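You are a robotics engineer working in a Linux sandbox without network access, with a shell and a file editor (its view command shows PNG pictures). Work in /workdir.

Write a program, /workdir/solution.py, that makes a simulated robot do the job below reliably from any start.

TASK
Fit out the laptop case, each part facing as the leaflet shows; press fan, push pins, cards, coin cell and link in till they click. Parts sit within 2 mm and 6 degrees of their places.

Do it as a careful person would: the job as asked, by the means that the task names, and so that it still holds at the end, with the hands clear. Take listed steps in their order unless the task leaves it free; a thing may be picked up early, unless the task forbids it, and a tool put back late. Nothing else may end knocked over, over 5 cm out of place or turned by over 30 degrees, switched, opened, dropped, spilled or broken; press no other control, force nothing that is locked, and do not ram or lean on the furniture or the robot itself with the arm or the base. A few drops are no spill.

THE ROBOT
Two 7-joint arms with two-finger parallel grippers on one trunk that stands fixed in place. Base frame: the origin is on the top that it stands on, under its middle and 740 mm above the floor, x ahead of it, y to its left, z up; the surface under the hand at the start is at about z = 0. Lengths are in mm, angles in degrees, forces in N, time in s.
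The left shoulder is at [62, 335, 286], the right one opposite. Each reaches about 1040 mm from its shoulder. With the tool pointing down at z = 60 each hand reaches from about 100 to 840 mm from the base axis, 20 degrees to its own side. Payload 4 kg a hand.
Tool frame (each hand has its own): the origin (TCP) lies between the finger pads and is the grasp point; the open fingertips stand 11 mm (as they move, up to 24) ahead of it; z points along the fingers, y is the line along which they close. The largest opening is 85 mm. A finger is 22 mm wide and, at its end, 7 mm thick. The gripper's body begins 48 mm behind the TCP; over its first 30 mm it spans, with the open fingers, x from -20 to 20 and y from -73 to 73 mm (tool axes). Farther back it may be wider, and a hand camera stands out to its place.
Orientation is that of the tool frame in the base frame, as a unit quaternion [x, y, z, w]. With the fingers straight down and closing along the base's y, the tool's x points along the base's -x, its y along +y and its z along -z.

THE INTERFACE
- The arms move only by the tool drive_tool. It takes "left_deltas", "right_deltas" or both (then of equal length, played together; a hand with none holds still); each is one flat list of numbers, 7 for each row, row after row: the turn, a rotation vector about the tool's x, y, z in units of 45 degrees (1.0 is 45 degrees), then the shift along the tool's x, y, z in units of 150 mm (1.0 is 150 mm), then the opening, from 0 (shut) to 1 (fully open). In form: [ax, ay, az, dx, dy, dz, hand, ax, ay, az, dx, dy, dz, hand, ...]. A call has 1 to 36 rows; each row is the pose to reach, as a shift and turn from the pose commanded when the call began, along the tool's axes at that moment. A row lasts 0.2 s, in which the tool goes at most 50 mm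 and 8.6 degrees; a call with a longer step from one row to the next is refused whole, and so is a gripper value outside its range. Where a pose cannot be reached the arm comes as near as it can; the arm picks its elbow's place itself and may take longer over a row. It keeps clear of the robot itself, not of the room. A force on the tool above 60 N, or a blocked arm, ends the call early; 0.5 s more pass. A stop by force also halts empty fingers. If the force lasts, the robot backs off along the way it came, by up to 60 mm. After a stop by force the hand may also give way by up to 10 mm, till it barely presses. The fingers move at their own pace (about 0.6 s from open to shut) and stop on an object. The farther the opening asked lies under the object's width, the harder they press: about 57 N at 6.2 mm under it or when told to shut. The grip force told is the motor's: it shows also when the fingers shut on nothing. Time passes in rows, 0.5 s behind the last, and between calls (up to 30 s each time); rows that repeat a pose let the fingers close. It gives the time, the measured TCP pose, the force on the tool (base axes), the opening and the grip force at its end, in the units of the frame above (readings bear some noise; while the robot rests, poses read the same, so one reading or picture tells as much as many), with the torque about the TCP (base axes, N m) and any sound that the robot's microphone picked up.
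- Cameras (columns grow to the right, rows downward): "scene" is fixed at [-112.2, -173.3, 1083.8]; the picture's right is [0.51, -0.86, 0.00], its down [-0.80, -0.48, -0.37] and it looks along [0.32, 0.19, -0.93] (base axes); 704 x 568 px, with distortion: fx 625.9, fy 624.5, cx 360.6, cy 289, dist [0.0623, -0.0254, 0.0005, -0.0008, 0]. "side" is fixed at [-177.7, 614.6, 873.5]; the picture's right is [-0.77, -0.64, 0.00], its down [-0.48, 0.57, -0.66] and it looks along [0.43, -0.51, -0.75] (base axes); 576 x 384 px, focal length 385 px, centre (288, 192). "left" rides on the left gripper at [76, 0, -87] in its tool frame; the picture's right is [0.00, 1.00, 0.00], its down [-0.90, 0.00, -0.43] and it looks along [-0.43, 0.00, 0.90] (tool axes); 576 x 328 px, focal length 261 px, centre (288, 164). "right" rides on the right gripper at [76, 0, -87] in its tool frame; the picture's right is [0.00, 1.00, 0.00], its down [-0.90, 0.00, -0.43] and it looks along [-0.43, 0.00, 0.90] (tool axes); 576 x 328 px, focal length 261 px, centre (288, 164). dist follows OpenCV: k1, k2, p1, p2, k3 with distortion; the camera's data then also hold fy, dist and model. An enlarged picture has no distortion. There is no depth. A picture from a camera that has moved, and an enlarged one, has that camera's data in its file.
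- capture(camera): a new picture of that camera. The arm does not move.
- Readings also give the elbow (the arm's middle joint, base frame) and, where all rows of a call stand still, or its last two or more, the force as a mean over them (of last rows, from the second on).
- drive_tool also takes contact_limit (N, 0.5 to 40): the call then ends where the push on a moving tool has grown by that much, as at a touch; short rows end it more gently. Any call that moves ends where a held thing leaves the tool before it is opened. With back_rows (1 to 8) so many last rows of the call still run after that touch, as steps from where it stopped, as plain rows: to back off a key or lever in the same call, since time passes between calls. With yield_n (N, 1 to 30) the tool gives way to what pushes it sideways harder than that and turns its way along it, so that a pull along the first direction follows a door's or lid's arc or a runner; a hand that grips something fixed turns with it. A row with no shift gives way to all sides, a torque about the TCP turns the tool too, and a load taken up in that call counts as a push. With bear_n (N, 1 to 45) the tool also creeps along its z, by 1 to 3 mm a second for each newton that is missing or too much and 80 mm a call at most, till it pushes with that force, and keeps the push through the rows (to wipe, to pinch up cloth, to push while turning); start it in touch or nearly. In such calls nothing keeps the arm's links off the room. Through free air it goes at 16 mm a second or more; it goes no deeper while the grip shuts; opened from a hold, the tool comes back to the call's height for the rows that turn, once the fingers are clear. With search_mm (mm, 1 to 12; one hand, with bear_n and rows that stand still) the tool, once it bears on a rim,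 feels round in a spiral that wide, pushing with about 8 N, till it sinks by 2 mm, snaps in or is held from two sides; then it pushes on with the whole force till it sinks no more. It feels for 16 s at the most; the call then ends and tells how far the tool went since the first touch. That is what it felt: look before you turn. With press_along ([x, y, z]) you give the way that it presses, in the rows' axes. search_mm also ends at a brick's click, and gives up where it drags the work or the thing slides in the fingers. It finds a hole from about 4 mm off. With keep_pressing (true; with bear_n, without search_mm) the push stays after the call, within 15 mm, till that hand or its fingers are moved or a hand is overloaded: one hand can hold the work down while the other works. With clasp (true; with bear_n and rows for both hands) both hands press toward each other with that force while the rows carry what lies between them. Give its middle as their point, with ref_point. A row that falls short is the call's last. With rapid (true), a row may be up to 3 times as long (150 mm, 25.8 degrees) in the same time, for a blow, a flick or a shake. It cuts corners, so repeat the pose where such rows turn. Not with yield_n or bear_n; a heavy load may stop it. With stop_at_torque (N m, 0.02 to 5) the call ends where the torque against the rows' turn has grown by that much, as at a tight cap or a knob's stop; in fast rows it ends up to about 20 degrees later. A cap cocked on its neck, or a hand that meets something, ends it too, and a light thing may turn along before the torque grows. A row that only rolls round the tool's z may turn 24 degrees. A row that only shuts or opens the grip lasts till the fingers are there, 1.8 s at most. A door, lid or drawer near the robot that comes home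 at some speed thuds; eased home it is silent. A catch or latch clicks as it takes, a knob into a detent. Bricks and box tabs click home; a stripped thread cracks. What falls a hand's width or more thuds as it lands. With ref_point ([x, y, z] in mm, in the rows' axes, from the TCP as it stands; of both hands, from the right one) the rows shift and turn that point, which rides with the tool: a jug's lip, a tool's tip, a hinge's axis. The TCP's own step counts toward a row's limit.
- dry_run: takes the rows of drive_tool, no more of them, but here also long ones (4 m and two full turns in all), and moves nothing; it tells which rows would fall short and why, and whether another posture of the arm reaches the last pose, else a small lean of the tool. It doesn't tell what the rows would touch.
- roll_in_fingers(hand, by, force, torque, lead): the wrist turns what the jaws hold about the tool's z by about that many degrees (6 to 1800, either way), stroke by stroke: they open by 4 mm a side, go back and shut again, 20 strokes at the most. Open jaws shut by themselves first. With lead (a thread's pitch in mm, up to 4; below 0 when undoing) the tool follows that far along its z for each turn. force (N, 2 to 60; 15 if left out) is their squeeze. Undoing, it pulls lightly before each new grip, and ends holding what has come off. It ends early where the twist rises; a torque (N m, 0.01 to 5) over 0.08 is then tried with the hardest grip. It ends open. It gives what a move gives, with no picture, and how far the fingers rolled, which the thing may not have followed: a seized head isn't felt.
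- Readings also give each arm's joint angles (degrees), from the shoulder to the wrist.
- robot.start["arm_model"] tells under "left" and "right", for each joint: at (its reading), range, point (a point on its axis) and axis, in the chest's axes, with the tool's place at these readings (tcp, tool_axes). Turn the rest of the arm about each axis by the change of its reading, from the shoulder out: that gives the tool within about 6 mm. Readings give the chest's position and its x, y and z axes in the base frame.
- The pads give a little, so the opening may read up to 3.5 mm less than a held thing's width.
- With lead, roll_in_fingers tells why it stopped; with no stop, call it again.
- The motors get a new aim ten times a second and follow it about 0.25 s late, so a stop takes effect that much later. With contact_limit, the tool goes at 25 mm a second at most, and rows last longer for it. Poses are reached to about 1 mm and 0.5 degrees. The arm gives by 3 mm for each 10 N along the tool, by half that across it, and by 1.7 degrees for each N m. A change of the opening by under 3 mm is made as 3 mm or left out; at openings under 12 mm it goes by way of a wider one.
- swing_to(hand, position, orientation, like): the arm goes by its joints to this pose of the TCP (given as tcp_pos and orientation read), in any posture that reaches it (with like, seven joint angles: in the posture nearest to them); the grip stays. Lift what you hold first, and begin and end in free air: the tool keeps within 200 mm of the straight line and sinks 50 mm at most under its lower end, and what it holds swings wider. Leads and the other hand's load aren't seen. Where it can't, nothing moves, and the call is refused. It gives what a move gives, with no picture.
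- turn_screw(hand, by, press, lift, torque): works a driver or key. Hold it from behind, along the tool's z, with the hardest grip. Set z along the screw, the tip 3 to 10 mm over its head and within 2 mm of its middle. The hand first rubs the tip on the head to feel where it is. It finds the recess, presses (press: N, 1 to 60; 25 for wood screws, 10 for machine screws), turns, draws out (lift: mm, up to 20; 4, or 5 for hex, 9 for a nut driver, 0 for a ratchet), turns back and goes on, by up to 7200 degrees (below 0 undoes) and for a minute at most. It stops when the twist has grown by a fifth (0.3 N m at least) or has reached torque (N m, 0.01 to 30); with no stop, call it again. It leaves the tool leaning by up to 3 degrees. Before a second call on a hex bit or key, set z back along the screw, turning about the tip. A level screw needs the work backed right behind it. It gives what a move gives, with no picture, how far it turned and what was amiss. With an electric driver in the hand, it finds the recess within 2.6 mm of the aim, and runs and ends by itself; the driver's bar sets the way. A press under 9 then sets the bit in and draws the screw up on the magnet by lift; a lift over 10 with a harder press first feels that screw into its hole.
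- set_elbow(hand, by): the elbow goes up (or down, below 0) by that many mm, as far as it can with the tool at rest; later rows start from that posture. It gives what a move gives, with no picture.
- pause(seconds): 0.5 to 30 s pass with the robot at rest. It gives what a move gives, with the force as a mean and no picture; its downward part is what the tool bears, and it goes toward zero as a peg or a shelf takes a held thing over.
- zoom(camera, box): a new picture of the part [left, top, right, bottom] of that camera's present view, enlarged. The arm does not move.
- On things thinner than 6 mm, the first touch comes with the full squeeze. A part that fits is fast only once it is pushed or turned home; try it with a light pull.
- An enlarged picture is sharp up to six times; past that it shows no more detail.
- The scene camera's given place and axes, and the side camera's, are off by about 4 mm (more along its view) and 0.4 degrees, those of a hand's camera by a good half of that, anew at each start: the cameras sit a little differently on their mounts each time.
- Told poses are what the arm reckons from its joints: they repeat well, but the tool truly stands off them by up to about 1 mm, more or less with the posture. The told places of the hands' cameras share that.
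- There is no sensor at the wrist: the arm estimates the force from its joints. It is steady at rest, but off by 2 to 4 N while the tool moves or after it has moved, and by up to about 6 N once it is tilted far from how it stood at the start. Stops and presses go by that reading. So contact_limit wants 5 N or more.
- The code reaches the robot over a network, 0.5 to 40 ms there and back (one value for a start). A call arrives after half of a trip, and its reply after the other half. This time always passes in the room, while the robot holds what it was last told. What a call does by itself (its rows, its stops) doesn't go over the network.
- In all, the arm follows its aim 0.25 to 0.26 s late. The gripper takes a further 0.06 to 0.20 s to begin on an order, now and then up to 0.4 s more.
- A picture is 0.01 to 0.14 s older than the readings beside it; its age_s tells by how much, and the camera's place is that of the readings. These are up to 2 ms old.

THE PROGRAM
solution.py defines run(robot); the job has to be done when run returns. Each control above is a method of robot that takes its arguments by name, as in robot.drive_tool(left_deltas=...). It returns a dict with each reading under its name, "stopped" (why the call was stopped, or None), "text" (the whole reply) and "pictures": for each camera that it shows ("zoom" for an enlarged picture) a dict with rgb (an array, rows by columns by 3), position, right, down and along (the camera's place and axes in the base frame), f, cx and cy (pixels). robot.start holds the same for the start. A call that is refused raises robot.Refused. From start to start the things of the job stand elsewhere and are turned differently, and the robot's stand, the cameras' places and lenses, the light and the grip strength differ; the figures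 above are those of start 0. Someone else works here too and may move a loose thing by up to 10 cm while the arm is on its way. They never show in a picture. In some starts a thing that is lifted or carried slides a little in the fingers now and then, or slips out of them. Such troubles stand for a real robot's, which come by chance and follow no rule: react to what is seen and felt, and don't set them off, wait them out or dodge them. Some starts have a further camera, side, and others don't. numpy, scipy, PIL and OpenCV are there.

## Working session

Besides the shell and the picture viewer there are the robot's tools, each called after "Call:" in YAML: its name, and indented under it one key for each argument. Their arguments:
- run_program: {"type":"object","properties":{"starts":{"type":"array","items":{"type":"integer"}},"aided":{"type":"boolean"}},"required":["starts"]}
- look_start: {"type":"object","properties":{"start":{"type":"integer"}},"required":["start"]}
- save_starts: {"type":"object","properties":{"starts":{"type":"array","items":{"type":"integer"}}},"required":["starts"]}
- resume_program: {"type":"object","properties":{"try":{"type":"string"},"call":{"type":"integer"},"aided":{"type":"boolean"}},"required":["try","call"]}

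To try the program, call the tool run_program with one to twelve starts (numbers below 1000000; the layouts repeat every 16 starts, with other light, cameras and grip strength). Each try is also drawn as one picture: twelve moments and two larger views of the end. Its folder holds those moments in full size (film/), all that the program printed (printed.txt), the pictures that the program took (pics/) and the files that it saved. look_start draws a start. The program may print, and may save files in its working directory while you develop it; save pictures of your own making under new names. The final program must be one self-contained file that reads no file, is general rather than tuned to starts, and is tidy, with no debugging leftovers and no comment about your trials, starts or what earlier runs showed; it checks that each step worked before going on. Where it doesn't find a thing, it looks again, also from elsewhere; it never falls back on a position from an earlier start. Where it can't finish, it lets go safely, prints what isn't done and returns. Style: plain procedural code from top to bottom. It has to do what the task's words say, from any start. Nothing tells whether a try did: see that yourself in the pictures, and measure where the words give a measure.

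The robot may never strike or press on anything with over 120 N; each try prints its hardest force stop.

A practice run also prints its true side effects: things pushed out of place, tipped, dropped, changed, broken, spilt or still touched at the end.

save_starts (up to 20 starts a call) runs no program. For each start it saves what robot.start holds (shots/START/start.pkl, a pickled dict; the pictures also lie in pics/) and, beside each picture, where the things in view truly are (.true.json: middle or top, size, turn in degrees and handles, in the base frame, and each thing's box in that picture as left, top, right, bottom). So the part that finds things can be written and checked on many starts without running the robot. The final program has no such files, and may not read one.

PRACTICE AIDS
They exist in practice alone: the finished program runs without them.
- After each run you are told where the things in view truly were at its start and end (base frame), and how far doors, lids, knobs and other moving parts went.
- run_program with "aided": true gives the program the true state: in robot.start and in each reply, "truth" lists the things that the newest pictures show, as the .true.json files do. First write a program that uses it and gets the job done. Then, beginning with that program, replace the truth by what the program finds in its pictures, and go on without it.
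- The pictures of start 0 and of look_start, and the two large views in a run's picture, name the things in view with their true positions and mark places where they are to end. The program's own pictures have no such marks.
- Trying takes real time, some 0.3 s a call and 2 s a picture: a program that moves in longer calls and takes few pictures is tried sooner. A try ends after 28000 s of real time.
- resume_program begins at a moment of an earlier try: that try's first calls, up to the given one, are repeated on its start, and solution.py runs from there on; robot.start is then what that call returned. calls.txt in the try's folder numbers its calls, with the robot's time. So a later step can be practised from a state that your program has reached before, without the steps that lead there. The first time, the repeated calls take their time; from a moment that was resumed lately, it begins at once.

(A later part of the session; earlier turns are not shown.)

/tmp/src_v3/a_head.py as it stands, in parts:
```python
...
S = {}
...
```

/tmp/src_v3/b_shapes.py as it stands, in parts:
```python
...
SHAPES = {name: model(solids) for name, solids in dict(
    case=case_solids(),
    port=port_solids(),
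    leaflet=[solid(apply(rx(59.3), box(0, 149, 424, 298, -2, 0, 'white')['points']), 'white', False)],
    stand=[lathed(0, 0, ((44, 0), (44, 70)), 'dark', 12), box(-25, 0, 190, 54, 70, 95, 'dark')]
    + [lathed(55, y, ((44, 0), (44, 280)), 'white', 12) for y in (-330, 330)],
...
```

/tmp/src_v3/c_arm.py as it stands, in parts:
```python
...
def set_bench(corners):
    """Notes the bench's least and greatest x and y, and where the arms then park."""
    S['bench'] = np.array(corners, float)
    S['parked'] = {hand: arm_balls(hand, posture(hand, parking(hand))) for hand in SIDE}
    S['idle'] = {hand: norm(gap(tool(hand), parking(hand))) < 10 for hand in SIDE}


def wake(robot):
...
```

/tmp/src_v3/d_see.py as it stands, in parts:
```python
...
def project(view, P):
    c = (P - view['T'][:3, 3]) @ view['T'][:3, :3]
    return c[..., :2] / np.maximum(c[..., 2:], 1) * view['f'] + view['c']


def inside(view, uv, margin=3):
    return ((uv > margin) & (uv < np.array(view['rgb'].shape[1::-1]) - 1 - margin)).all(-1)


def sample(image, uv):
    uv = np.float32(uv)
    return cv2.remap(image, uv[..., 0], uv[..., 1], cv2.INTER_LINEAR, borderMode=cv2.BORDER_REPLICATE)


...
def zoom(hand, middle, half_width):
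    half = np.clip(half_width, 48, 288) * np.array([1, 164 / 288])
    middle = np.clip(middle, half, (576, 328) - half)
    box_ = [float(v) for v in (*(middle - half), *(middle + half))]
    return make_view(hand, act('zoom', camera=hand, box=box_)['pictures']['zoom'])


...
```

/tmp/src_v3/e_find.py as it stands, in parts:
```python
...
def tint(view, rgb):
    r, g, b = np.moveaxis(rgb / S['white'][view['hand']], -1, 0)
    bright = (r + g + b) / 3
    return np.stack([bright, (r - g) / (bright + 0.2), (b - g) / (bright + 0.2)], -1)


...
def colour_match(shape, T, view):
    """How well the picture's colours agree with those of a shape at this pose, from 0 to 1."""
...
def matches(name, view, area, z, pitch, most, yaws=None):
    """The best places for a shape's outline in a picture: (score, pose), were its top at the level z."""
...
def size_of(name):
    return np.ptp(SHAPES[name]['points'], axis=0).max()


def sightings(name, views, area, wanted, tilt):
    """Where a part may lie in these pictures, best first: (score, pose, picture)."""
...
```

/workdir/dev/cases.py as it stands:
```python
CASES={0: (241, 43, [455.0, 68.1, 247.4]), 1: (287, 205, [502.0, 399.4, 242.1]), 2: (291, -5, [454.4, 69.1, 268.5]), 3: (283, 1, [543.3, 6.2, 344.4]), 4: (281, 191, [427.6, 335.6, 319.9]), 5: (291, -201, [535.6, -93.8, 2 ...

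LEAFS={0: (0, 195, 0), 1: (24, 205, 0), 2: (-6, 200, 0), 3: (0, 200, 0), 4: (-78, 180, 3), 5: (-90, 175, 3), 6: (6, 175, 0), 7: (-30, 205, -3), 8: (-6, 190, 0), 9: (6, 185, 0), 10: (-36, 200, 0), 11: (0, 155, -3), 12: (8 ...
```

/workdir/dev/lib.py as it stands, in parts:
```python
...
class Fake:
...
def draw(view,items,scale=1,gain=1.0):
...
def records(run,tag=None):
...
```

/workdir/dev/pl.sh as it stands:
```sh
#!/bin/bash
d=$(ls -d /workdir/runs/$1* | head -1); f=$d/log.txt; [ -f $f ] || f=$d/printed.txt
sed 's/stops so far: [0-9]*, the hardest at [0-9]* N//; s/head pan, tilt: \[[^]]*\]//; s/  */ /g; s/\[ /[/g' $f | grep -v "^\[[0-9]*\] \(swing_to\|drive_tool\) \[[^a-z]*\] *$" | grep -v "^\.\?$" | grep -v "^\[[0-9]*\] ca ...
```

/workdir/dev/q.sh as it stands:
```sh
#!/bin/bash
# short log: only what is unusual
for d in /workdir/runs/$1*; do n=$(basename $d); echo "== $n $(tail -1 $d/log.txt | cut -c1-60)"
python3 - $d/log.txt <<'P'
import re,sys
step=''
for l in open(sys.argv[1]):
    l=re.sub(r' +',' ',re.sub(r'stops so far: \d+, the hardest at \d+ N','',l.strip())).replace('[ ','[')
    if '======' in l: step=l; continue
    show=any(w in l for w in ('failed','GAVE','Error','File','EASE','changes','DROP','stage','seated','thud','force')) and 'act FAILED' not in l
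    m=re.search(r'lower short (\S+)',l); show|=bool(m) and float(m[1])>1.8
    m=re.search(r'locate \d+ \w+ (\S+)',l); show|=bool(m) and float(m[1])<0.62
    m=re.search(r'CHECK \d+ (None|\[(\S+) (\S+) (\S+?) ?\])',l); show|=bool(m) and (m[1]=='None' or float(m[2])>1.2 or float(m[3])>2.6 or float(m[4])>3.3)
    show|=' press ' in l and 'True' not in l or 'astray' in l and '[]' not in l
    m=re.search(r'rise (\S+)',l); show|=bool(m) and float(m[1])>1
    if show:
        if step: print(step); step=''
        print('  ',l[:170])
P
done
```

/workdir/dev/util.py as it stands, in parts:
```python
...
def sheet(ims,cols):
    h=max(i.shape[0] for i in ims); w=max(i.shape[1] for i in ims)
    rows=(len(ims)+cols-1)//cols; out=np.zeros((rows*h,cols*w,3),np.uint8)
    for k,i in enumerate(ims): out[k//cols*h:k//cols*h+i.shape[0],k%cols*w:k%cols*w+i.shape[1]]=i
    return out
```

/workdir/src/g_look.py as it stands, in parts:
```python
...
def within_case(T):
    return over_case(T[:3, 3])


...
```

```bash
cd /workdir; awk '$2>2378 && $2<2396' runs/021_start23/calls.txt; awk '$2>2478 && $2<2492' runs/021_start22/calls.txt; grep -B6 -A3 "2487\]" runs/021_start22/log.txt | cut -c1-200; grep -h "press" runs/019*/log.txt runs/021*/log.txt | cut -c1-200 | head -50
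```

```text
1099 2378.9 s drive_tool
1100 2378.9 s zoom
1101 2381.6 s drive_tool
1102 2383.0 s drive_tool
1103 2384.7 s drive_tool
1104 2386.6 s drive_tool
1105 2388.0 s drive_tool
1106 2389.3 s drive_tool
1107 2391.2 s drive_tool
1108 2392.0 s drive_tool
1109 2394.1 s drive_tool
1733 2478.7 s drive_tool
1734 2479.6 s drive_tool
1735 2480.5 s drive_tool
1736 2481.6 s drive_tool
1737 2481.6 s zoom
1738 2483.0 s drive_tool
1739 2483.9 s drive_tool
1740 2484.8 s drive_tool
1741 2485.7 s drive_tool
1742 2486.6 s drive_tool
1743 2487.5 s drive_tool
1744 2488.8 s drive_tool
1745 2491.9 s swing_to
[2473] case [ 0.99 -0.32  0.01  0.01 -0.01  0.01] [0.91]
[2474] inhand 353 pin [-0.02 -0.01 -0.04 -0.   -0.11 -0.03] [0.91]
[2474] case [ 0.99 -0.45 -0.19 -0.01 -0.03  0.06] [0.91]
[2480] EASE short 8.99 [2.54 1.8 ] [ 4.2 -2.4 59.6]
[2482] inhand 355 pin [ 0.03 -0.01 -0.01 -0.   -0.06 -0.06] [0.87]
[2482] case [ 1.1  -0.45 -0.06  0.01 -0.03  0.07] [0.9]
[2487] drive_tool  [303.21 158.78  46.25] [-2.1, -4.8, 2.3] stopped in row 2 (right hand): the force on the tool passed its limit at 63 N (the readings are from after the stop); the commanded pose is 
[2487] EASE short 9.53 [0.66 2.14] [-2.1 -4.8  2.3]
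[2488] failed: the part did not go into its seat
[2502] lower short 0.02 lat [-0.09 -0.19] F [0.6, -1.5, 0.6] False
[2510] locate 358 pin 0.83 [106.9 123.    6.3] yaw 0 lean 0.2 moved 0 TRUE(109,123,6 yaw 90 tilt 90 z[-1, 13])
[731] press right True [ 1 -1  6]@[1.1 1.3 0.2] [ 0 -3 22]@[ 1.2  1.2 -0.1] [ 0 -3 24]@[ 1.2  1.  -0.2] [-1 -4 29]@[ 1.1  1.  -1.2]SNAP
[932] press left True [-1  2  7]@[-0.1  0.7  0.3] [-1  2  9]@[-0.4  0.7 -0.7]SNAP
[1113] press left True [-1  0  7]@[0.2 0.2 0.9] [-2  1 13]@[ 0.2 -0.   0.8] [-4  1 18]@[ 0.1  0.2 -0.4]SNAP
[1175] press left True [-2  1  9]@[ 0.4 -0.5 -0.1] [-5  4 34]@[ 0.7 -0.5 -0.7] [-5  4 40]@[ 0.7 -0.5 -0.8] [-5  3 44]@[ 0.2 -0.2 -1.9]SNAP
[1258] press right True [-1  1  7]@[ 0.3  0.7 -0.4] [-2 -1 22]@[ 0.2  0.8 -0.8] [-2 -2 26]@[ 0.2  0.8 -0.9] [-1 -3 31]@[-0.3  0.2 -1.7]SNAP
[1313] press right True [-1  0  7]@[ 0.7  1.  -0.3] [-2 -1 10]@[ 0.9  0.7 -1.4]SNAP
[1376] press left True [-1  2  9]@[0.4 0.3 0.2] [-1  2 14]@[ 0.3  0.2 -0. ] [-2  2 18]@[ 0.1  0.3 -1. ]SNAP
[1435] press left True [-1  2 10]@[0.2 0.  1.2] [-1  4 18]@[ 0.1 -0.1  1. ] [-3  4 25]@[ 0.3 -0.1  0.9] [-3  5 26]@[-0.3  0.3  0. ]SNAP
[1502] press right True [0 1 8]@[ 0.6  0.8 -0.3] [ 0  0 13]@[ 0.6  1.2 -0.5] [-1  0 21]@[ 0.6  1.3 -0.7] [-2 -1 24]@[ 0.4  1.  -1.5]SNAP
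[562] press right True [ 0 -1  6]@[-0.1 -0.7  0.1] [-1 -4 16]@[ 0.2 -0.6 -0.1] [-2 -4 18]@[ 0.2 -0.6 -0.2] [ 0 -4 20]@[ 0.2 -1.  -0.9]SNAP
[688] press left True [-2  0  5]@[ 0.  -0.4  0.4] [-1  2 10]@[-0.2 -0.7  0.1] [-1  2 14]@[-0.4 -0.2 -0.9]SNAP
[1282] press right True [-2 -1  7]@[-0.7 -0.2  0.2]SNAP
[1388] press right True [ 0 -1  8]@[-0.2  0.2 -0.1] [-2 -4 33]@[-0.2  0.4 -0.8] [-2 -3 36]@[-0.2  0.3 -0.6] [-2 -4 40]@[-0.6 -0.2 -1.7]SNAP
[1477] press right True [-1 -2  6]@[-0.  -0.3  0.3] [-4 -6 29]@[ 0.1 -0.3 -0.2] [-3 -6 32]@[-0.  -0.3 -0.7] [-4 -6 35]@[-0.  -0.6 -1.5]SNAP
[1542] press right True [ 0 -1  8]@[ 0.2 -0.3  0.3] [ 0 -2 11]@[ 0.2 -0.2  0.2] [-1 -4 14]@[-0.2 -0.6 -0.6]SNAP
[1621] press right True [ 1 -2  8]@[-0.2 -0.2  0.4] [ 1 -3 19]@[-0.3 -0.2  0.1] [ 0 -4 23]@[-0.4  0.1  0.1] [ 1 -4 24]@[-0.1 -0.4 -1.1]SNAP
[1710] press left True [-2  3 10]@[ 0.2 -0.5  0.5] [-1  4 15]@[-0.1 -0.7  0.4] [-3  3 23]@[ 0.2 -0.5  0.2] [-2  5 26]@[ 0.1 -0.3 -0.7]SNAP
[1766] press left True [-3  3  8]@[-0.6 -1.3  0.1] [-4  4 23]@[-0.8 -1.6 -0.1] [-4  4 30]@[-0.7 -1.6 -0.3] [-4  2 34]@[-0.7 -1.1 -1.3]SNAP
[715] press left True [0 2 9]@[0.4 0.7 0.2] [-1  0 24]@[ 0.6  0.8 -0. ] [-1  0 29]@[ 0.6  0.8 -0.1] [ 0 -2 36]@[ 0.2  0.4 -1.2]SNAP
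[943] press right True [-2 -1  7]@[0.2 1.  1.2] [-2  0  8]@[-0.1  0.6  0.3]SNAP
[1124] press right True [-2  1  8]@[0.6 0.2 1.2] [-2  0 10]@[ 0.3 -0.7  0.1]SNAP
[1269] press right True [-1 -1  6]@[-0.1  1.4  0.2] [-4 -7 30]@[ 0.   1.2 -0.2] [-4 -7 34]@[-0.1  1.2 -0.4] [-5 -7 37]@[-0.6  1.2 -1.4]SNAP
[1527] press right True [-3  0  8]@[0.2 0.7 0.3] [-5 -4 30]@[ 0.1  0.7 -0.1] [-6 -4 34]@[ 0.1  0.6 -0.3] [-6 -6 37]@[-0.3  0.2 -1.1]SNAP
[1596] press right True [-3  1  7]@[0.6 1.1 0.3] [-2  1  9]@[0.4 1.2 0.2] [-3 -1 12]@[0.5 1.3 0. ] [-2  1 13]@[ 0.7  0.9 -1.1]SNAP
[1665] press right True [-3 -1  5]@[0.2 0.  0.4] [-4 -3 19]@[ 0.1 -0.2  0. ] [-4 -5 24]@[ 0.2  0.  -0.4] [-4 -3 26]@[-0.2 -0.2 -1.3]SNAP
[1746] press left True [1 0 8]@[ 0.5 -0.   1.5] [ 0  1 23]@[0.6 0.1 1.1] [ 0  4 28]@[0.3 0.5 0.1]SNAP [1 0 6]@[0.4 0.4 0.4]
[1801] press left True [ 1 -2  8]@[ 0.6  0.1 -0.6] [ 0  1 20]@[ 0.5 -0.1 -0.9] [-1  2 25]@[ 0.5 -0.2 -1.1] [ 1  2 28]@[ 0.8 -0.2 -2.1]SNAP
[301] press left False [0 0 7]@[ 0.2  0.  -0. ] [-1  0  9]@[ 0.2  0.  -0. ]
[532] press left True [0 0 6]@[ 0.5 -0.5 -0.6] [ 0 -1 11]@[ 0.6 -0.4 -0.7] [ 0  0 16]@[ 0.7 -0.4 -0.8] [-1  1 20]@[ 0.8 -0.1 -1.6]SNAP
[2449] press left True [0 1 8]@[ 0.2 -0.5 -0.5] [-2  3 31]@[ 0.3 -0.8 -0.9] [-3  3 35]@[ 0.3 -0.8 -1. ] [-2  3 36]@[-0.  -0.2 -2.1]SNAP
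[2514] press right True [-2  0 11]@[ 0.8  0.5 -0.2] [-2 -2 24]@[ 0.8  0.3 -0.3] [-3 -2 30]@[ 0.8  0.2 -0.5] [-4 -2 33]@[ 0.5  0.1 -1.5]SNAP
[583] press right True [-1  0  9]@[0.1 0.3 0.6] [-2 -1 21]@[0.1 0.4 0.4] [-2 -2 26]@[0.2 0.5 0.4] [-2 -3 28]@[-0.3  0.3 -0.7]SNAP
[692] press right True [-2 -1  5]@[-0.1  0.2  1. ] [-3 -2 10]@[0.  0.2 0.8] [-1 -2 14]@[-0.6 -0.3 -0.2]SNAP
[776] press right True
[844] press right True [-1 -1  6]@[ 0.4  0.2 -0.2] [-5 -1 36]@[ 0.5  0.3 -0.9] [-4 -2 41]@[ 0.5  0.4 -1. ] [-6 -2 46]@[ 0.1  0.4 -2. ]SNAP
[904] press right True [0 2 9]@[ 0.6  0.3 -0.2] [-2 -1 26]@[ 0.9  0.2 -0.4] [-2 -1 32]@[ 0.9  0.3 -0.6] [-2 -1 38]@[ 0.3  0.5 -1.7]SNAP
[1136] press right True [ 0 -1 11]@[ 0.7 -0.1 -1. ]SNAP
[1192] press right True [-1  2  6]@[ 0.5 -0.  -0.1] [-2  1 13]@[ 0.5  0.4 -0.4] [-2  1 18]@[ 0.4 -0.1 -1.3]SNAP
[1263] press left True [2 1 8]@[ 0.  -0.6  0.4] [ 1  2 10]@[ 0.1 -0.8  0.3] [ 1  2 13]@[ 0.2 -0.8  0.2] [ 0  2 16]@[ 0.  -0.2 -0.8]SNAP
[1336] press right True [0 0 6]@[ 0.8 -0.1  0. ] [-1  0 25]@[ 0.8 -0.2 -0.8] [-2  0 31]@[ 0.8 -0.3 -1. ] [-3 -1 37]@[ 0.8 -0.1 -2. ]SNAP
[618] press left True [0 0 9]@[ 0.3 -0.   0. ] [ 0  0 20]@[ 0.3 -0.1 -0.2] [-1  0 26]@[ 0.3 -0.2 -0.2] [-2  0 31]@[-0.1 -0.2 -1.1]SNAP
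[761] press right True [-2 -1  7]@[0.2 0.4 1. ] [-3 -3 12]@[0.2 0.4 0.8] [-3 -3 14]@[-0.2  0.1 -0.1]SNAP
[1818] press right True [-2 -1  5]@[ 0.6 -0.1  0. ] [-5 -4 30]@[ 0.4  0.1 -0.6] [-6 -6 33]@[ 0.4 -0.  -0.8] [-6 -7 38]@[ 0.2 -0.3 -1.7]SNAP
[1881] press right True [-1 -2  6]@[0.4 0.2 0.2] [-3 -4 28]@[ 0.5  0.7 -0.4] [-2 -4 31]@[ 0.5  0.6 -0.5] [-4 -4 34]@[ 0.5  0.5 -1.4]SNAP
[1930] press right True [ 0 -3  5]@[ 0.   0.7 -0.6]SNAP
[1992] press left True [0 2 5]@[ 0.3 -0.3  0.3] [-1  3 13]@[ 0.4 -0.3  0.1] [ 0  4 18]@[ 0.4 -0.3 -0.2] [-1  2 21]@[ 0.4  0.1 -1.1]SNAP
[2047] press left True [ 0  3 10]@[ 0.3 -0.7  1.6] [-1  2 14]@[ 0.4 -0.6  1.4] [-2  3 17]@[ 0.3 -0.3  0.4]SNAP
[2112] press right True [ 0 -3  6]@[ 0.3 -0.3  0.1] [ 0 -5 20]@[ 0.6  0.2 -0.3] [-2 -5 26]@[ 0.8  0.2 -0.5] [-2 -5 29]@[ 0.5 -0.  -1.1]SNAP
[2394] press left True [-1  0  7]@[-0.1  0.5  0.4]SNAP
```

```bash
cd /workdir; cat > solution.py <<'P'
def run(robot):
    def show(r): print(r['clock'], r['left_tcp_pos'], r['left_contact_force'], r['left_wrist_torque'], r['left_opening'], r['left_gripper_force'], r['stopped'])
    show(robot.start)
    r = robot.zoom(camera='left', box=[200, 150, 376, 250]); show(r)
    show(robot.drive_tool(left_deltas=[0, 0, 0, 0, 0, 0, 19 / 85] * 4))
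    r = robot.zoom(camera='left', box=[200, 150, 376, 250]); show(r)
P
```

```text
(no output)
```

Call:
resume_program:
  try: "021_start23"
  call: 1107

```text
start 23: the program crashed; ended at 2391 s after 1 calls; force stops 0; side effects: lb pin is still touched; picture: runs/024_start23/film.png
truly, at the start (base frame, mm): blue touchpad board middle [438.0, -171.0, 15.0], turned -92.0 degrees; long battery pack middle [391.0, 414.0, 16.0], turned -90.0 degrees; laptop speaker middle [195.0, 505.0, 18.0], turned -90.0 degrees; lid hinge middle [222.0, 355.0, 18.0], turned -90.0 degrees; laptop speaker middle [195.0, 449.0, 18.0], turned -90.0 degrees; lid hinge middle [168.0, 355.0, 18.0], turned -90.0 degrees; copper heat sink middle [129.0, 622.0, 6.0], turned -166.0 degrees; green port board middle [409.0, -304.0, 17.0], turned -92.0 degrees; cooling fan middle [303.0, 338.0, 18.0], turned -90.0 degrees; push pin middle [329.0, -414.0, 6.0], turned -141.0 degrees; push pin middle [119.0, -160.0, 6.0], turned -30.0 degrees; green memory module middle [369.0, -160.0, 15.0], turned -92.0 degrees; green memory module middle [305.0, -158.0, 15.0], turned 88.0 degrees; red storage card middle [243.0, -161.0, 15.0], turned -92.0 degrees; coin cell middle [313.0, -314.0, 15.0], turned -92.0 degrees; radio card middle [315.0, -252.0, 15.0], turned -92.0 degrees
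truly, at the end (base frame, mm): blue touchpad board middle [219.0, 100.0, 13.0], turned -90.0 degrees; long battery pack middle [391.0, 414.0, 16.0], turned -90.0 degrees; laptop speaker middle [219.0, 233.0, 16.0], turned -90.0 degrees; lid hinge middle [376.0, -23.0, 16.0], turned -90.0 degrees; laptop speaker middle [219.0, -35.0, 16.0], turned -90.0 degrees; lid hinge middle [377.0, 221.0, 16.0], turned -90.0 degrees; copper heat sink middle [345.0, 195.0, 17.0], turned -90.0 degrees; green port board middle [313.0, -25.0, 17.0], turned -90.0 degrees; cooling fan middle [303.0, 338.0, 18.0], turned -90.0 degrees; push pin middle [329.0, -414.0, 6.0], turned -141.0 degrees; push pin middle [368.0, 157.0, 21.0], turned -93.0 degrees; green memory module middle [369.0, -160.0, 15.0], turned -92.0 degrees; green memory module middle [305.0, -158.0, 15.0], turned 88.0 degrees; red storage card middle [243.0, -161.0, 15.0], turned -92.0 degrees; coin cell middle [313.0, -314.0, 15.0], turned -92.0 degrees; radio card middle [315.0, -252.0, 15.0], turned -92.0 degrees
2391.2 [368.3, 157.8, 48.8] [1.3, 0.4, -2.3] [0.23, 0.2, 0.35] 10.9 25.5 None
Traceback (most recent call last):
  File "solution.py", line 4, in run
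    r = robot.zoom(camera='left', box=[200, 150, 376, 250]); show(r)
                                                             ~~~~^^^
  File "solution.py", line 2, in show
    def show(r): print(r['clock'], r['left_tcp_pos'], r['left_contact_force'], r['left_wrist_torque'], r['left_opening'], r['left_gripper_force'], r['stopped'])
                       ~^^^^^^^^^
KeyError: 'clock'
```

```bash
cd /workdir; cat > solution.py <<'P'
def run(robot):
    def show(r): print(r['clock'], r['left_tcp_pos'], r['left_contact_force'], r['left_wrist_torque'], r['left_opening'], r['left_gripper_force'], r['stopped'])
    show(robot.start)
    robot.zoom(camera='left', box=[200, 150, 376, 250])
    show(robot.drive_tool(left_deltas=[0, 0, 0, 0, 0, 0, 19 / 85] * 4))
    robot.zoom(camera='left', box=[200, 150, 376, 250])
P
python3 -c "import solution"
```

```text
(no output)
```

Call:
resume_program:
  try: "021_start23"
  call: 1107

```text
start 23: the program ran to its end; ended at 2394 s after 3 calls; force stops 0; side effects: none; picture: runs/025_start23/film.png
truly, at the start (base frame, mm): blue touchpad board middle [438.0, -171.0, 15.0], turned -92.0 degrees; long battery pack middle [391.0, 414.0, 16.0], turned -90.0 degrees; laptop speaker middle [195.0, 505.0, 18.0], turned -90.0 degrees; lid hinge middle [222.0, 355.0, 18.0], turned -90.0 degrees; laptop speaker middle [195.0, 449.0, 18.0], turned -90.0 degrees; lid hinge middle [168.0, 355.0, 18.0], turned -90.0 degrees; copper heat sink middle [129.0, 622.0, 6.0], turned -166.0 degrees; green port board middle [409.0, -304.0, 17.0], turned -92.0 degrees; cooling fan middle [303.0, 338.0, 18.0], turned -90.0 degrees; push pin middle [329.0, -414.0, 6.0], turned -141.0 degrees; push pin middle [119.0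, -160.0, 6.0], turned -30.0 degrees; green memory module middle [369.0, -160.0, 15.0], turned -92.0 degrees; green memory module middle [305.0, -158.0, 15.0], turned 88.0 degrees; red storage card middle [243.0, -161.0, 15.0], turned -92.0 degrees; coin cell middle [313.0, -314.0, 15.0], turned -92.0 degrees; radio card middle [315.0, -252.0, 15.0], turned -92.0 degrees
truly, at the end (base frame, mm): blue touchpad board middle [219.0, 100.0, 13.0], turned -90.0 degrees; long battery pack middle [391.0, 414.0, 16.0], turned -90.0 degrees; laptop speaker middle [219.0, 233.0, 16.0], turned -90.0 degrees; lid hinge middle [376.0, -23.0, 16.0], turned -90.0 degrees; laptop speaker middle [219.0, -35.0, 16.0], turned -90.0 degrees; lid hinge middle [377.0, 221.0, 16.0], turned -90.0 degrees; copper heat sink middle [345.0, 195.0, 17.0], turned -90.0 degrees; green port board middle [313.0, -25.0, 17.0], turned -90.0 degrees; cooling fan middle [303.0, 338.0, 18.0], turned -90.0 degrees; push pin middle [329.0, -414.0, 6.0], turned -141.0 degrees; push pin middle [368.0, 158.0, 21.0], turned -92.0 degrees; green memory module middle [369.0, -160.0, 15.0], turned -92.0 degrees; green memory module middle [305.0, -158.0, 15.0], turned 88.0 degrees; red storage card middle [243.0, -161.0, 15.0], turned -92.0 degrees; coin cell middle [313.0, -314.0, 15.0], turned -92.0 degrees; radio card middle [315.0, -252.0, 15.0], turned -92.0 degrees
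2391.2 [368.3, 157.8, 48.8] [1.3, 0.4, -2.3] [0.23, 0.2, 0.35] 10.9 25.5 None
2393.5 [368.0, 157.9, 49.5] [0.7, -0.6, -2.1] [0.19, 0.19, 0.27] 18.5 0.0 None
```

```bash
cd /workdir; sed -n '30,75p' runs/022_start18/log.txt | cut -c1-220; echo; grep "seek coin" runs/021_start21/log.txt | cut -c1-150; bash dev/pl.sh 021_start21 150 | sed -n '/====== 12/,/====== 13/p' | head -30; bash dev/q.sh 021_start21 | head -50
```

```text
[908] case [-1.15  1.28  0.32 -0.    0.02  0.08] [0.82]
[911] lower short 0.14 lat [ 0.19 -0.18] F [1.7, 0.4, 0.3] False
[919] case [-1.31  1.23 -0.03  0.01  0.02  0.07] [0.73 0.86]
[919] CHECK 14 [ 0.42 -0.11  0.84] [0.97 0.88] TRUE(219,-135,16 yaw -90 tilt 0 z[11, 20])
[949] locate 16 hinge 0.0 [ 20.8 141.5   1.6] yaw -39 lean 2.6 moved 2 TRUE(377,121,16 yaw -90 tilt 0 z[11, 20])
[962] changes 17 0.022
[962] seek hinge 0.68(-107,-219,1) 0.67(-107,-105,0) 0.62(-107,-263,-0) 0.62(-103,-72,14) 0.62(-107,-86,1)
[968] refused right [44.7 -0.6 14.1 87.8 -8.4 96.1 81.4] -> [-90. -16.   0.  92.  -0. 104.  -0.] [ 289. -139.  417.] [  60. -520.  456.] other [-86.6 -16.1   2.1  92.2   0.6 103.7  -1.4]
[993] locate 19 hinge 0.28 [-107.3 -218.1   -5.6] yaw 90 lean 8.0 moved 1 TRUE(376,-123,16 yaw -90 tilt 0 z[11, 20])
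[1014] act FAILED swing_to was refused: it found no way there; nothing moved
[1014] act FAILED swing_to was refused: it found no way there; nothing moved
[1014] refused left [ 99.7  44.5  -5.6  90.2 -11.2  35.7  86. ] -> [107.  49.   0.  77.  -0.  54. 163.] [-126. -214.   67.] [-103. -216.   70.] other [-86.3 -16.    2.2  92.3   0.8 103.7  -1.4]
[1024] refused left [-33.1  -1.6   8.9 103.3   0.1  78.4  41.8] -> [-90. -16.   0.  92.   0. 104.   0.] [280. 529. 333.] [ 60. 520. 456.] other [-86.3 -16.    2.2  92.3   0.8 103.7  -1.4]
[1038] changes 20 0.054
[1038] seek hinge 0.67(-107,-105,0) 0.62(-107,-263,-0) 0.62(-103,-72,14) 0.62(-107,-86,1) 0.57(42,-128,14)
[1069] locate 22 hinge 0.56 [-102.4 -108.8  -18.1] yaw 89 lean 70.5 moved 6 TRUE(376,-123,16 yaw -90 tilt 0 z[11, 20])
[1091] locate 24 hinge 0.52 [-103.6 -265.3  -13. ] yaw 90 lean 67.2 moved 4 TRUE(376,-123,16 yaw -90 tilt 0 z[11, 20])
[1127] locate 26 hinge 0.2 [-107.5  -68.7   -2.3] yaw 90 lean 16.6 moved 5 TRUE(376,-123,16 yaw -90 tilt 0 z[11, 20])
[1154] changes 27 0.019
[1154] seek hinge 0.62(-107,-86,1) 0.66(-107,-251,0) 0.47(-107,-266,0) 0.46(-103,-212,13) 0.45(-106,-226,1)
[1158] refused right [54.  -1.1 23.9 88.1 -9.  96.2 82.1] -> [-90. -16.   0.  92.  -0. 104.  -0.] [ 288. -140.  418.] [  60. -520.  456.] other [-85.6 -16.    2.5  92.1   0.9 103.9  -1.9]
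[1184] locate 29 hinge 0.41 [-101.5 -253.1  -13.1] yaw 91 lean 50.1 moved 5 TRUE(376,-123,16 yaw -90 tilt 0 z[11, 20])
[1184] act FAILED swing_to was refused: it found no way there; nothing moved
[1184] act FAILED swing_to was refused: it found no way there; nothing moved
[1184] refused left [101.9  52.8  -8.1  67.8   7.3  59.9  69. ] -> [104.  48.   0.  82. -22.  70.  -0.] [-106. -251.   74.] [-158.  -89.   90.] other [-85.5 -15.8   2.9  92.1   0.8 103.8  -1.5]
[1184] act FAILED swing_to was refused: it found no way there; nothing moved
[1184] act FAILED swing_to was refused: it found no way there; nothing moved
[1184] refused left [101.9  52.8  -8.1  67.8   7.3  59.9  69. ] -> [101.  49.   0.  66. -20.  85.  -3.] [-106. -251.   74.] [-141. -143.  153.] other [-85.5 -15.8   2.9  92.1   0.8 103.8  -1.5]
[1218] act FAILED swing_to was refused: it found no way there; nothing moved
[1218] act FAILED swing_to was refused: it found no way there; nothing moved
[1218] refused left [102.   53.9  -2.4  51.3  -3.8  82.1  48.4] -> [104.  48.   0.  82. -22.  70.  -0.] [-106. -251.  146.] [-158.  -89.   90.] other [-85.5 -15.8   2.9  92.1   0.8 103.8  -1.5]
[1218] act FAILED swing_to was refused: it found no way there; nothing moved
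[1218] act FAILED swing_to was refused: it found no way there; nothing moved
[1218] refused left [102.   53.9  -2.4  51.3  -3.8  82.1  48.4] -> [104.  46.   0.  70. -16.  80.  15.] [-106. -251.  146.] [-141. -143.  153.] other [-85.5 -15.8   2.9  92.1   0.8 103.8  -1.5]
[1218] act FAILED swing_to was refused: it found no way there; nothing moved
[1218] act FAILED swing_to was refused: it found no way there; nothing moved
[1218] refused left [102.   53.9  -2.4  51.3  -3.8  82.1  48.4] -> [101.  53.   0.  55. -15.  88.  15.] [-106. -251.  146.] [-123. -197.  153.] other [-85.5 -15.8   2.9  92.1   0.8 103.8  -1.5]
[1218] two_views FAILED there is no clear way
[1218] two_views FAILED there is no clear way
[1218] two_views FAILED there is no clear way
[1218] two_views FAILED there is no clear way
[1218] two_views FAILED there is no clear way
[1218] two_views FAILED there is no clear way
[1218] two_views FAILED there is no clear way
[1218] two_views FAILED there is no clear way
[1218] two_views FAILED there is no clear way

[129] seek coin 0.63(636,-808,15)
[937] seek coin
[940] seek coin
[944] seek coin
[953] seek coin
[955] seek coin
[958] seek coin
[963] seek coin
[979] seek coin
[989] seek coin
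[1010] seek coin
[1085] seek coin 0.51(636,-810,15) 0.67(223,-662,13) 0.62(323,136,-1) 0.51(222,-599,13)
[904] ====== 12 coin
[919] locate 102 coin 0.4 [639.9 -815.4 20. ] yaw 77 lean 23.2 moved 8 TRUE(225,-661,15 yaw -91 tilt 0 z[13, 16])
[937] changes 103 0.025
[937] seek coin
[940] changes 104 0.165
[940] seek coin
[944] changes 105 0.021
[944] seek coin
[953] changes 106 0.040
[953] seek coin
[955] changes 107 0.272
[955] seek coin
[958] changes 108 0.010
[958] seek coin
[963] changes 109 0.036
[963] seek coin
[979] changes 110 0.008
[979] seek coin
[989] changes 111 0.173
[989] seek coin
[1010] changes 112 0.086
[1010] seek coin
[1085] seek coin 0.51(636,-810,15) 0.67(223,-662,13) 0.62(323,136,-1) 0.51(222,-599,13)
[1098] locate 114 coin 0.9 [224.8 -661.2 14.2] yaw -90 lean 2.4 moved 2 TRUE(225,-661,15 yaw -91 tilt 0 z[13, 16])
[1098] PLAN right tilt 0 cost 0.84 (0, 0, True) rise 0.0 spread 8.0 
[1102] lower short -0.42 lat [0.31 0.09] F [1.0, 0.5, 0.8] False
[1105] picked 20.0 17.0
[1114] inhand 115 coin [0.06 0. -0.04 0.03 0.06 -0.68] [0.94]
[1117] lower short 0.15 lat [0.28 -0.22] F [-0.5, 0.7, 0.8] False
[1125] CHECK 119 [0.2 1.34 0.22] [0.96 0.92] TRUE(279,-138,18 yaw -91 tilt 0 z[17, 20])
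== 021_start21 [1430] refused right [-33.   -2.2  15.9 101.6   0.7  80.6 -1
[246] ====== 2 hinge
   [306] failed: the part was not lifted
[622] ====== 8 pin
   [662] EASE short 0.52 [-0.09 0.36] [-1.3 0.7 1.6]
   [675] CHECK 75 [0.57 1.56 3.61] [0.85 0.65] TRUE(368,-142,22 yaw 94 tilt 0 z[15, 29])
[692] ====== 9 pin
   [738] EASE short -0.07 [-0.27 -0.38] [1.2 1.1 0.8]
[904] ====== 12 coin
   [919] locate 102 coin 0.4 [639.9 -815.4 20. ] yaw 77 lean 23.2 moved 8 TRUE(225,-661,15 yaw -91 tilt 0 z[13, 16])
   [937] changes 103 0.025
   [940] changes 104 0.165
   [944] changes 105 0.021
   [953] changes 106 0.040
   [955] changes 107 0.272
   [958] changes 108 0.010
   [963] changes 109 0.036
   [979] changes 110 0.008
   [989] changes 111 0.173
   [1010] changes 112 0.086
[1336] ====== 16 battery
   [1407] astray [8]
```

```bash
cd /workdir; grep "\[129\] seek" runs/021_start21/log.txt | cut -c1-160; sed -n '/====== 2 /,/====== 3/p' runs/021_start21/log.txt | cut -c1-200; cat > /tmp/s1.py <<'P'
exec(open('/workdir/dev/lib.py').read())
wake(Fake(21))
R=records('021_start21',('survey',)); r=R[0]
S.update(case=r['case'],leaflet=r['leaflet'],white=r['white']); set_bench(r['bench'])
ims=[]
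for v in r['views']:
    for P in ((225,-661,16),(638,-812,5)):
        uv=project(v,np.array(P,float))
        if inside(v,uv): print(v['hand'],P,uv, v['f'], v['T'][:3,3]); ims.append(draw(v,[],1))
for s,T,v in sightings('coin',r['views'],S['bench'],lambda T:not within_case(T),1.5): print(round(s,2),T[:3,3],colour_match(SHAPES['coin'],T,v))
for v in r['views']:
    pitch = max(min(size_of('coin') / 32, 3), 0.9 * v['T'][2, 3] / v['f'], 0.6)
    for s,T in matches('coin',v,S['bench'],14,pitch,12):
        if norm(T[:2,3]-(225,-661))<10: print('rough',s,T[:3,3],colour_match(SHAPES['coin'],T,v),tint(v,sample(v['rgb'],project(v,T[:3,3]+(4,4,3))[None,None]))[0,0])
show('/tmp/a.png',sheet(ims,2))
P
python3 /tmp/s1.py
```

```text
[129] seek battery 0.96(344,152,12)
[129] seek sink 0.69(255,155,17)
[129] seek port 0.80(320,-648,12)
[129] seek touchpad 0.94(345,-513,6)
[129] seek storage 0.89(150,-511,13)
[129] seek speaker 0.97(148,246,2) 0.93(148,189,12)
[129] seek memory 0.89(210,-504,4) 0.87(276,-506,14)
[129] seek fan 0.93(250,73,11)
[129] seek link 0.66(164,-629,13)
[129] seek hinge 0.92(116,93,1) 0.89(165,91,-1)
[129] seek radio 0.74(224,-599,-0)
[129] seek coin 0.63(636,-808,15)
[129] seek pin 0.87(488,-386,5) 0.82(531,-434,5) 0.67(225,-665,21) 0.67(181,79,19) 0.66(481,-322,18)
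[246] ====== 2 hinge
[246] STATE 2 call 123
[283] locate 16 hinge 0.73 [112.8  95.6  15.3] yaw -92 lean 1.6 moved 5 TRUE(118,95,18 yaw -92 tilt 0 z[13, 22])
[298] locate 18 hinge 0.87 [113.9  95.7  14.2] yaw -92 lean 0.9 moved 2 TRUE(118,95,18 yaw -92 tilt 0 z[13, 22])
[298] PLAN right tilt 15 cost 2.07 (0, 0, True) rise 0.0 spread 8.0 
[303] lower short -0.2 lat [-0.21  0.13] F [0.3, -0.5, 0.0] False
[306] drive_tool  [120.45  96.13  55.99] [-0.6, 0.0, -1.5] stopped in row 4 (right hand): the held thing left the tool; the commanded pose is now the measured one
[306] failed: the part was not lifted
[312] locate 20 hinge 0.83 [113.7  96.4  13.9] yaw -92 lean 0.4 moved 1 TRUE(118,96,18 yaw -92 tilt 0 z[13, 22])
[312] PLAN right tilt 15 cost 6.07 (0, 0, True) rise 0.0 spread 8.0 
[316] lower short -0.19 lat [-0.09 -0.3 ] F [-0.5, -0.7, 1.3] False
[319] picked 40.0 16.3
[323] inhand 21 hinge [-0.1   0.34  0.16  3.29 -0.13 -0.32] [0.65]
[323] case [-1.04  0.08  0.58  0.01  0.01  0.16] [0.87]
[325] inhand 23 hinge [-0.07  0.02  0.02  0.43 -0.23 -0.05] [0.73]
[325] case [-1.1   0.01  0.59  0.01  0.02  0.17] [0.85]
[328] lower short 0.11 lat [ 0.42 -0.1 ] F [1.3, 0.6, 0.9] False
[336] case [-0.85  0.01  0.84  0.02  0.03  0.24] [0.82 0.89]
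[336] CHECK 27 [0.26 0.88 1.76] [0.82 0.7 ] TRUE(377,-78,16 yaw -90 tilt 0 z[11, 20])
[336] ====== 3 hinge
right (225, -661, 16) [342.61 235.89] 456.1 [ 292.65 -602.62  497.48]
right (638, -812, 5) [498.22  61.55] 456.1 [ 532.34 -602.02  496.99]
0.82 [169.63 111.    13.17] 0.9402389052703797
0.67 [114.77  78.53  12.85] 0.9999999698044242
0.63 [ 636.39 -808.49   15.05] 0.9999999999975
0.63 [166.49  83.54  -0.19] 0.9999999999975
0.57 [153.59 249.12   0.56] 0.9999999999975062
0.57 [119.56 109.2   13.59] 0.9421470114133502
0.52 [ 221.71 -663.52   -0.05] 0.9984576583736494
0.47 [276.7  159.8   -0.63] 0.9655551871221708
0.43 [ 222.32 -599.26   13.8 ] 0.9255628150145696
0.32 [ 271.4  -511.33    0.6 ] 0.7686211369257548
0.3 [ 165.63 -609.35   13.42] 0.9249051403809333
0.28 [248.16  69.71  -0.6 ] 0.9999999999975124
rough 0.39286136627197266 [ 224.14 -661.76   11.1 ] 0.9996636050774022 [ 1.04 -0.03  0.05]
```

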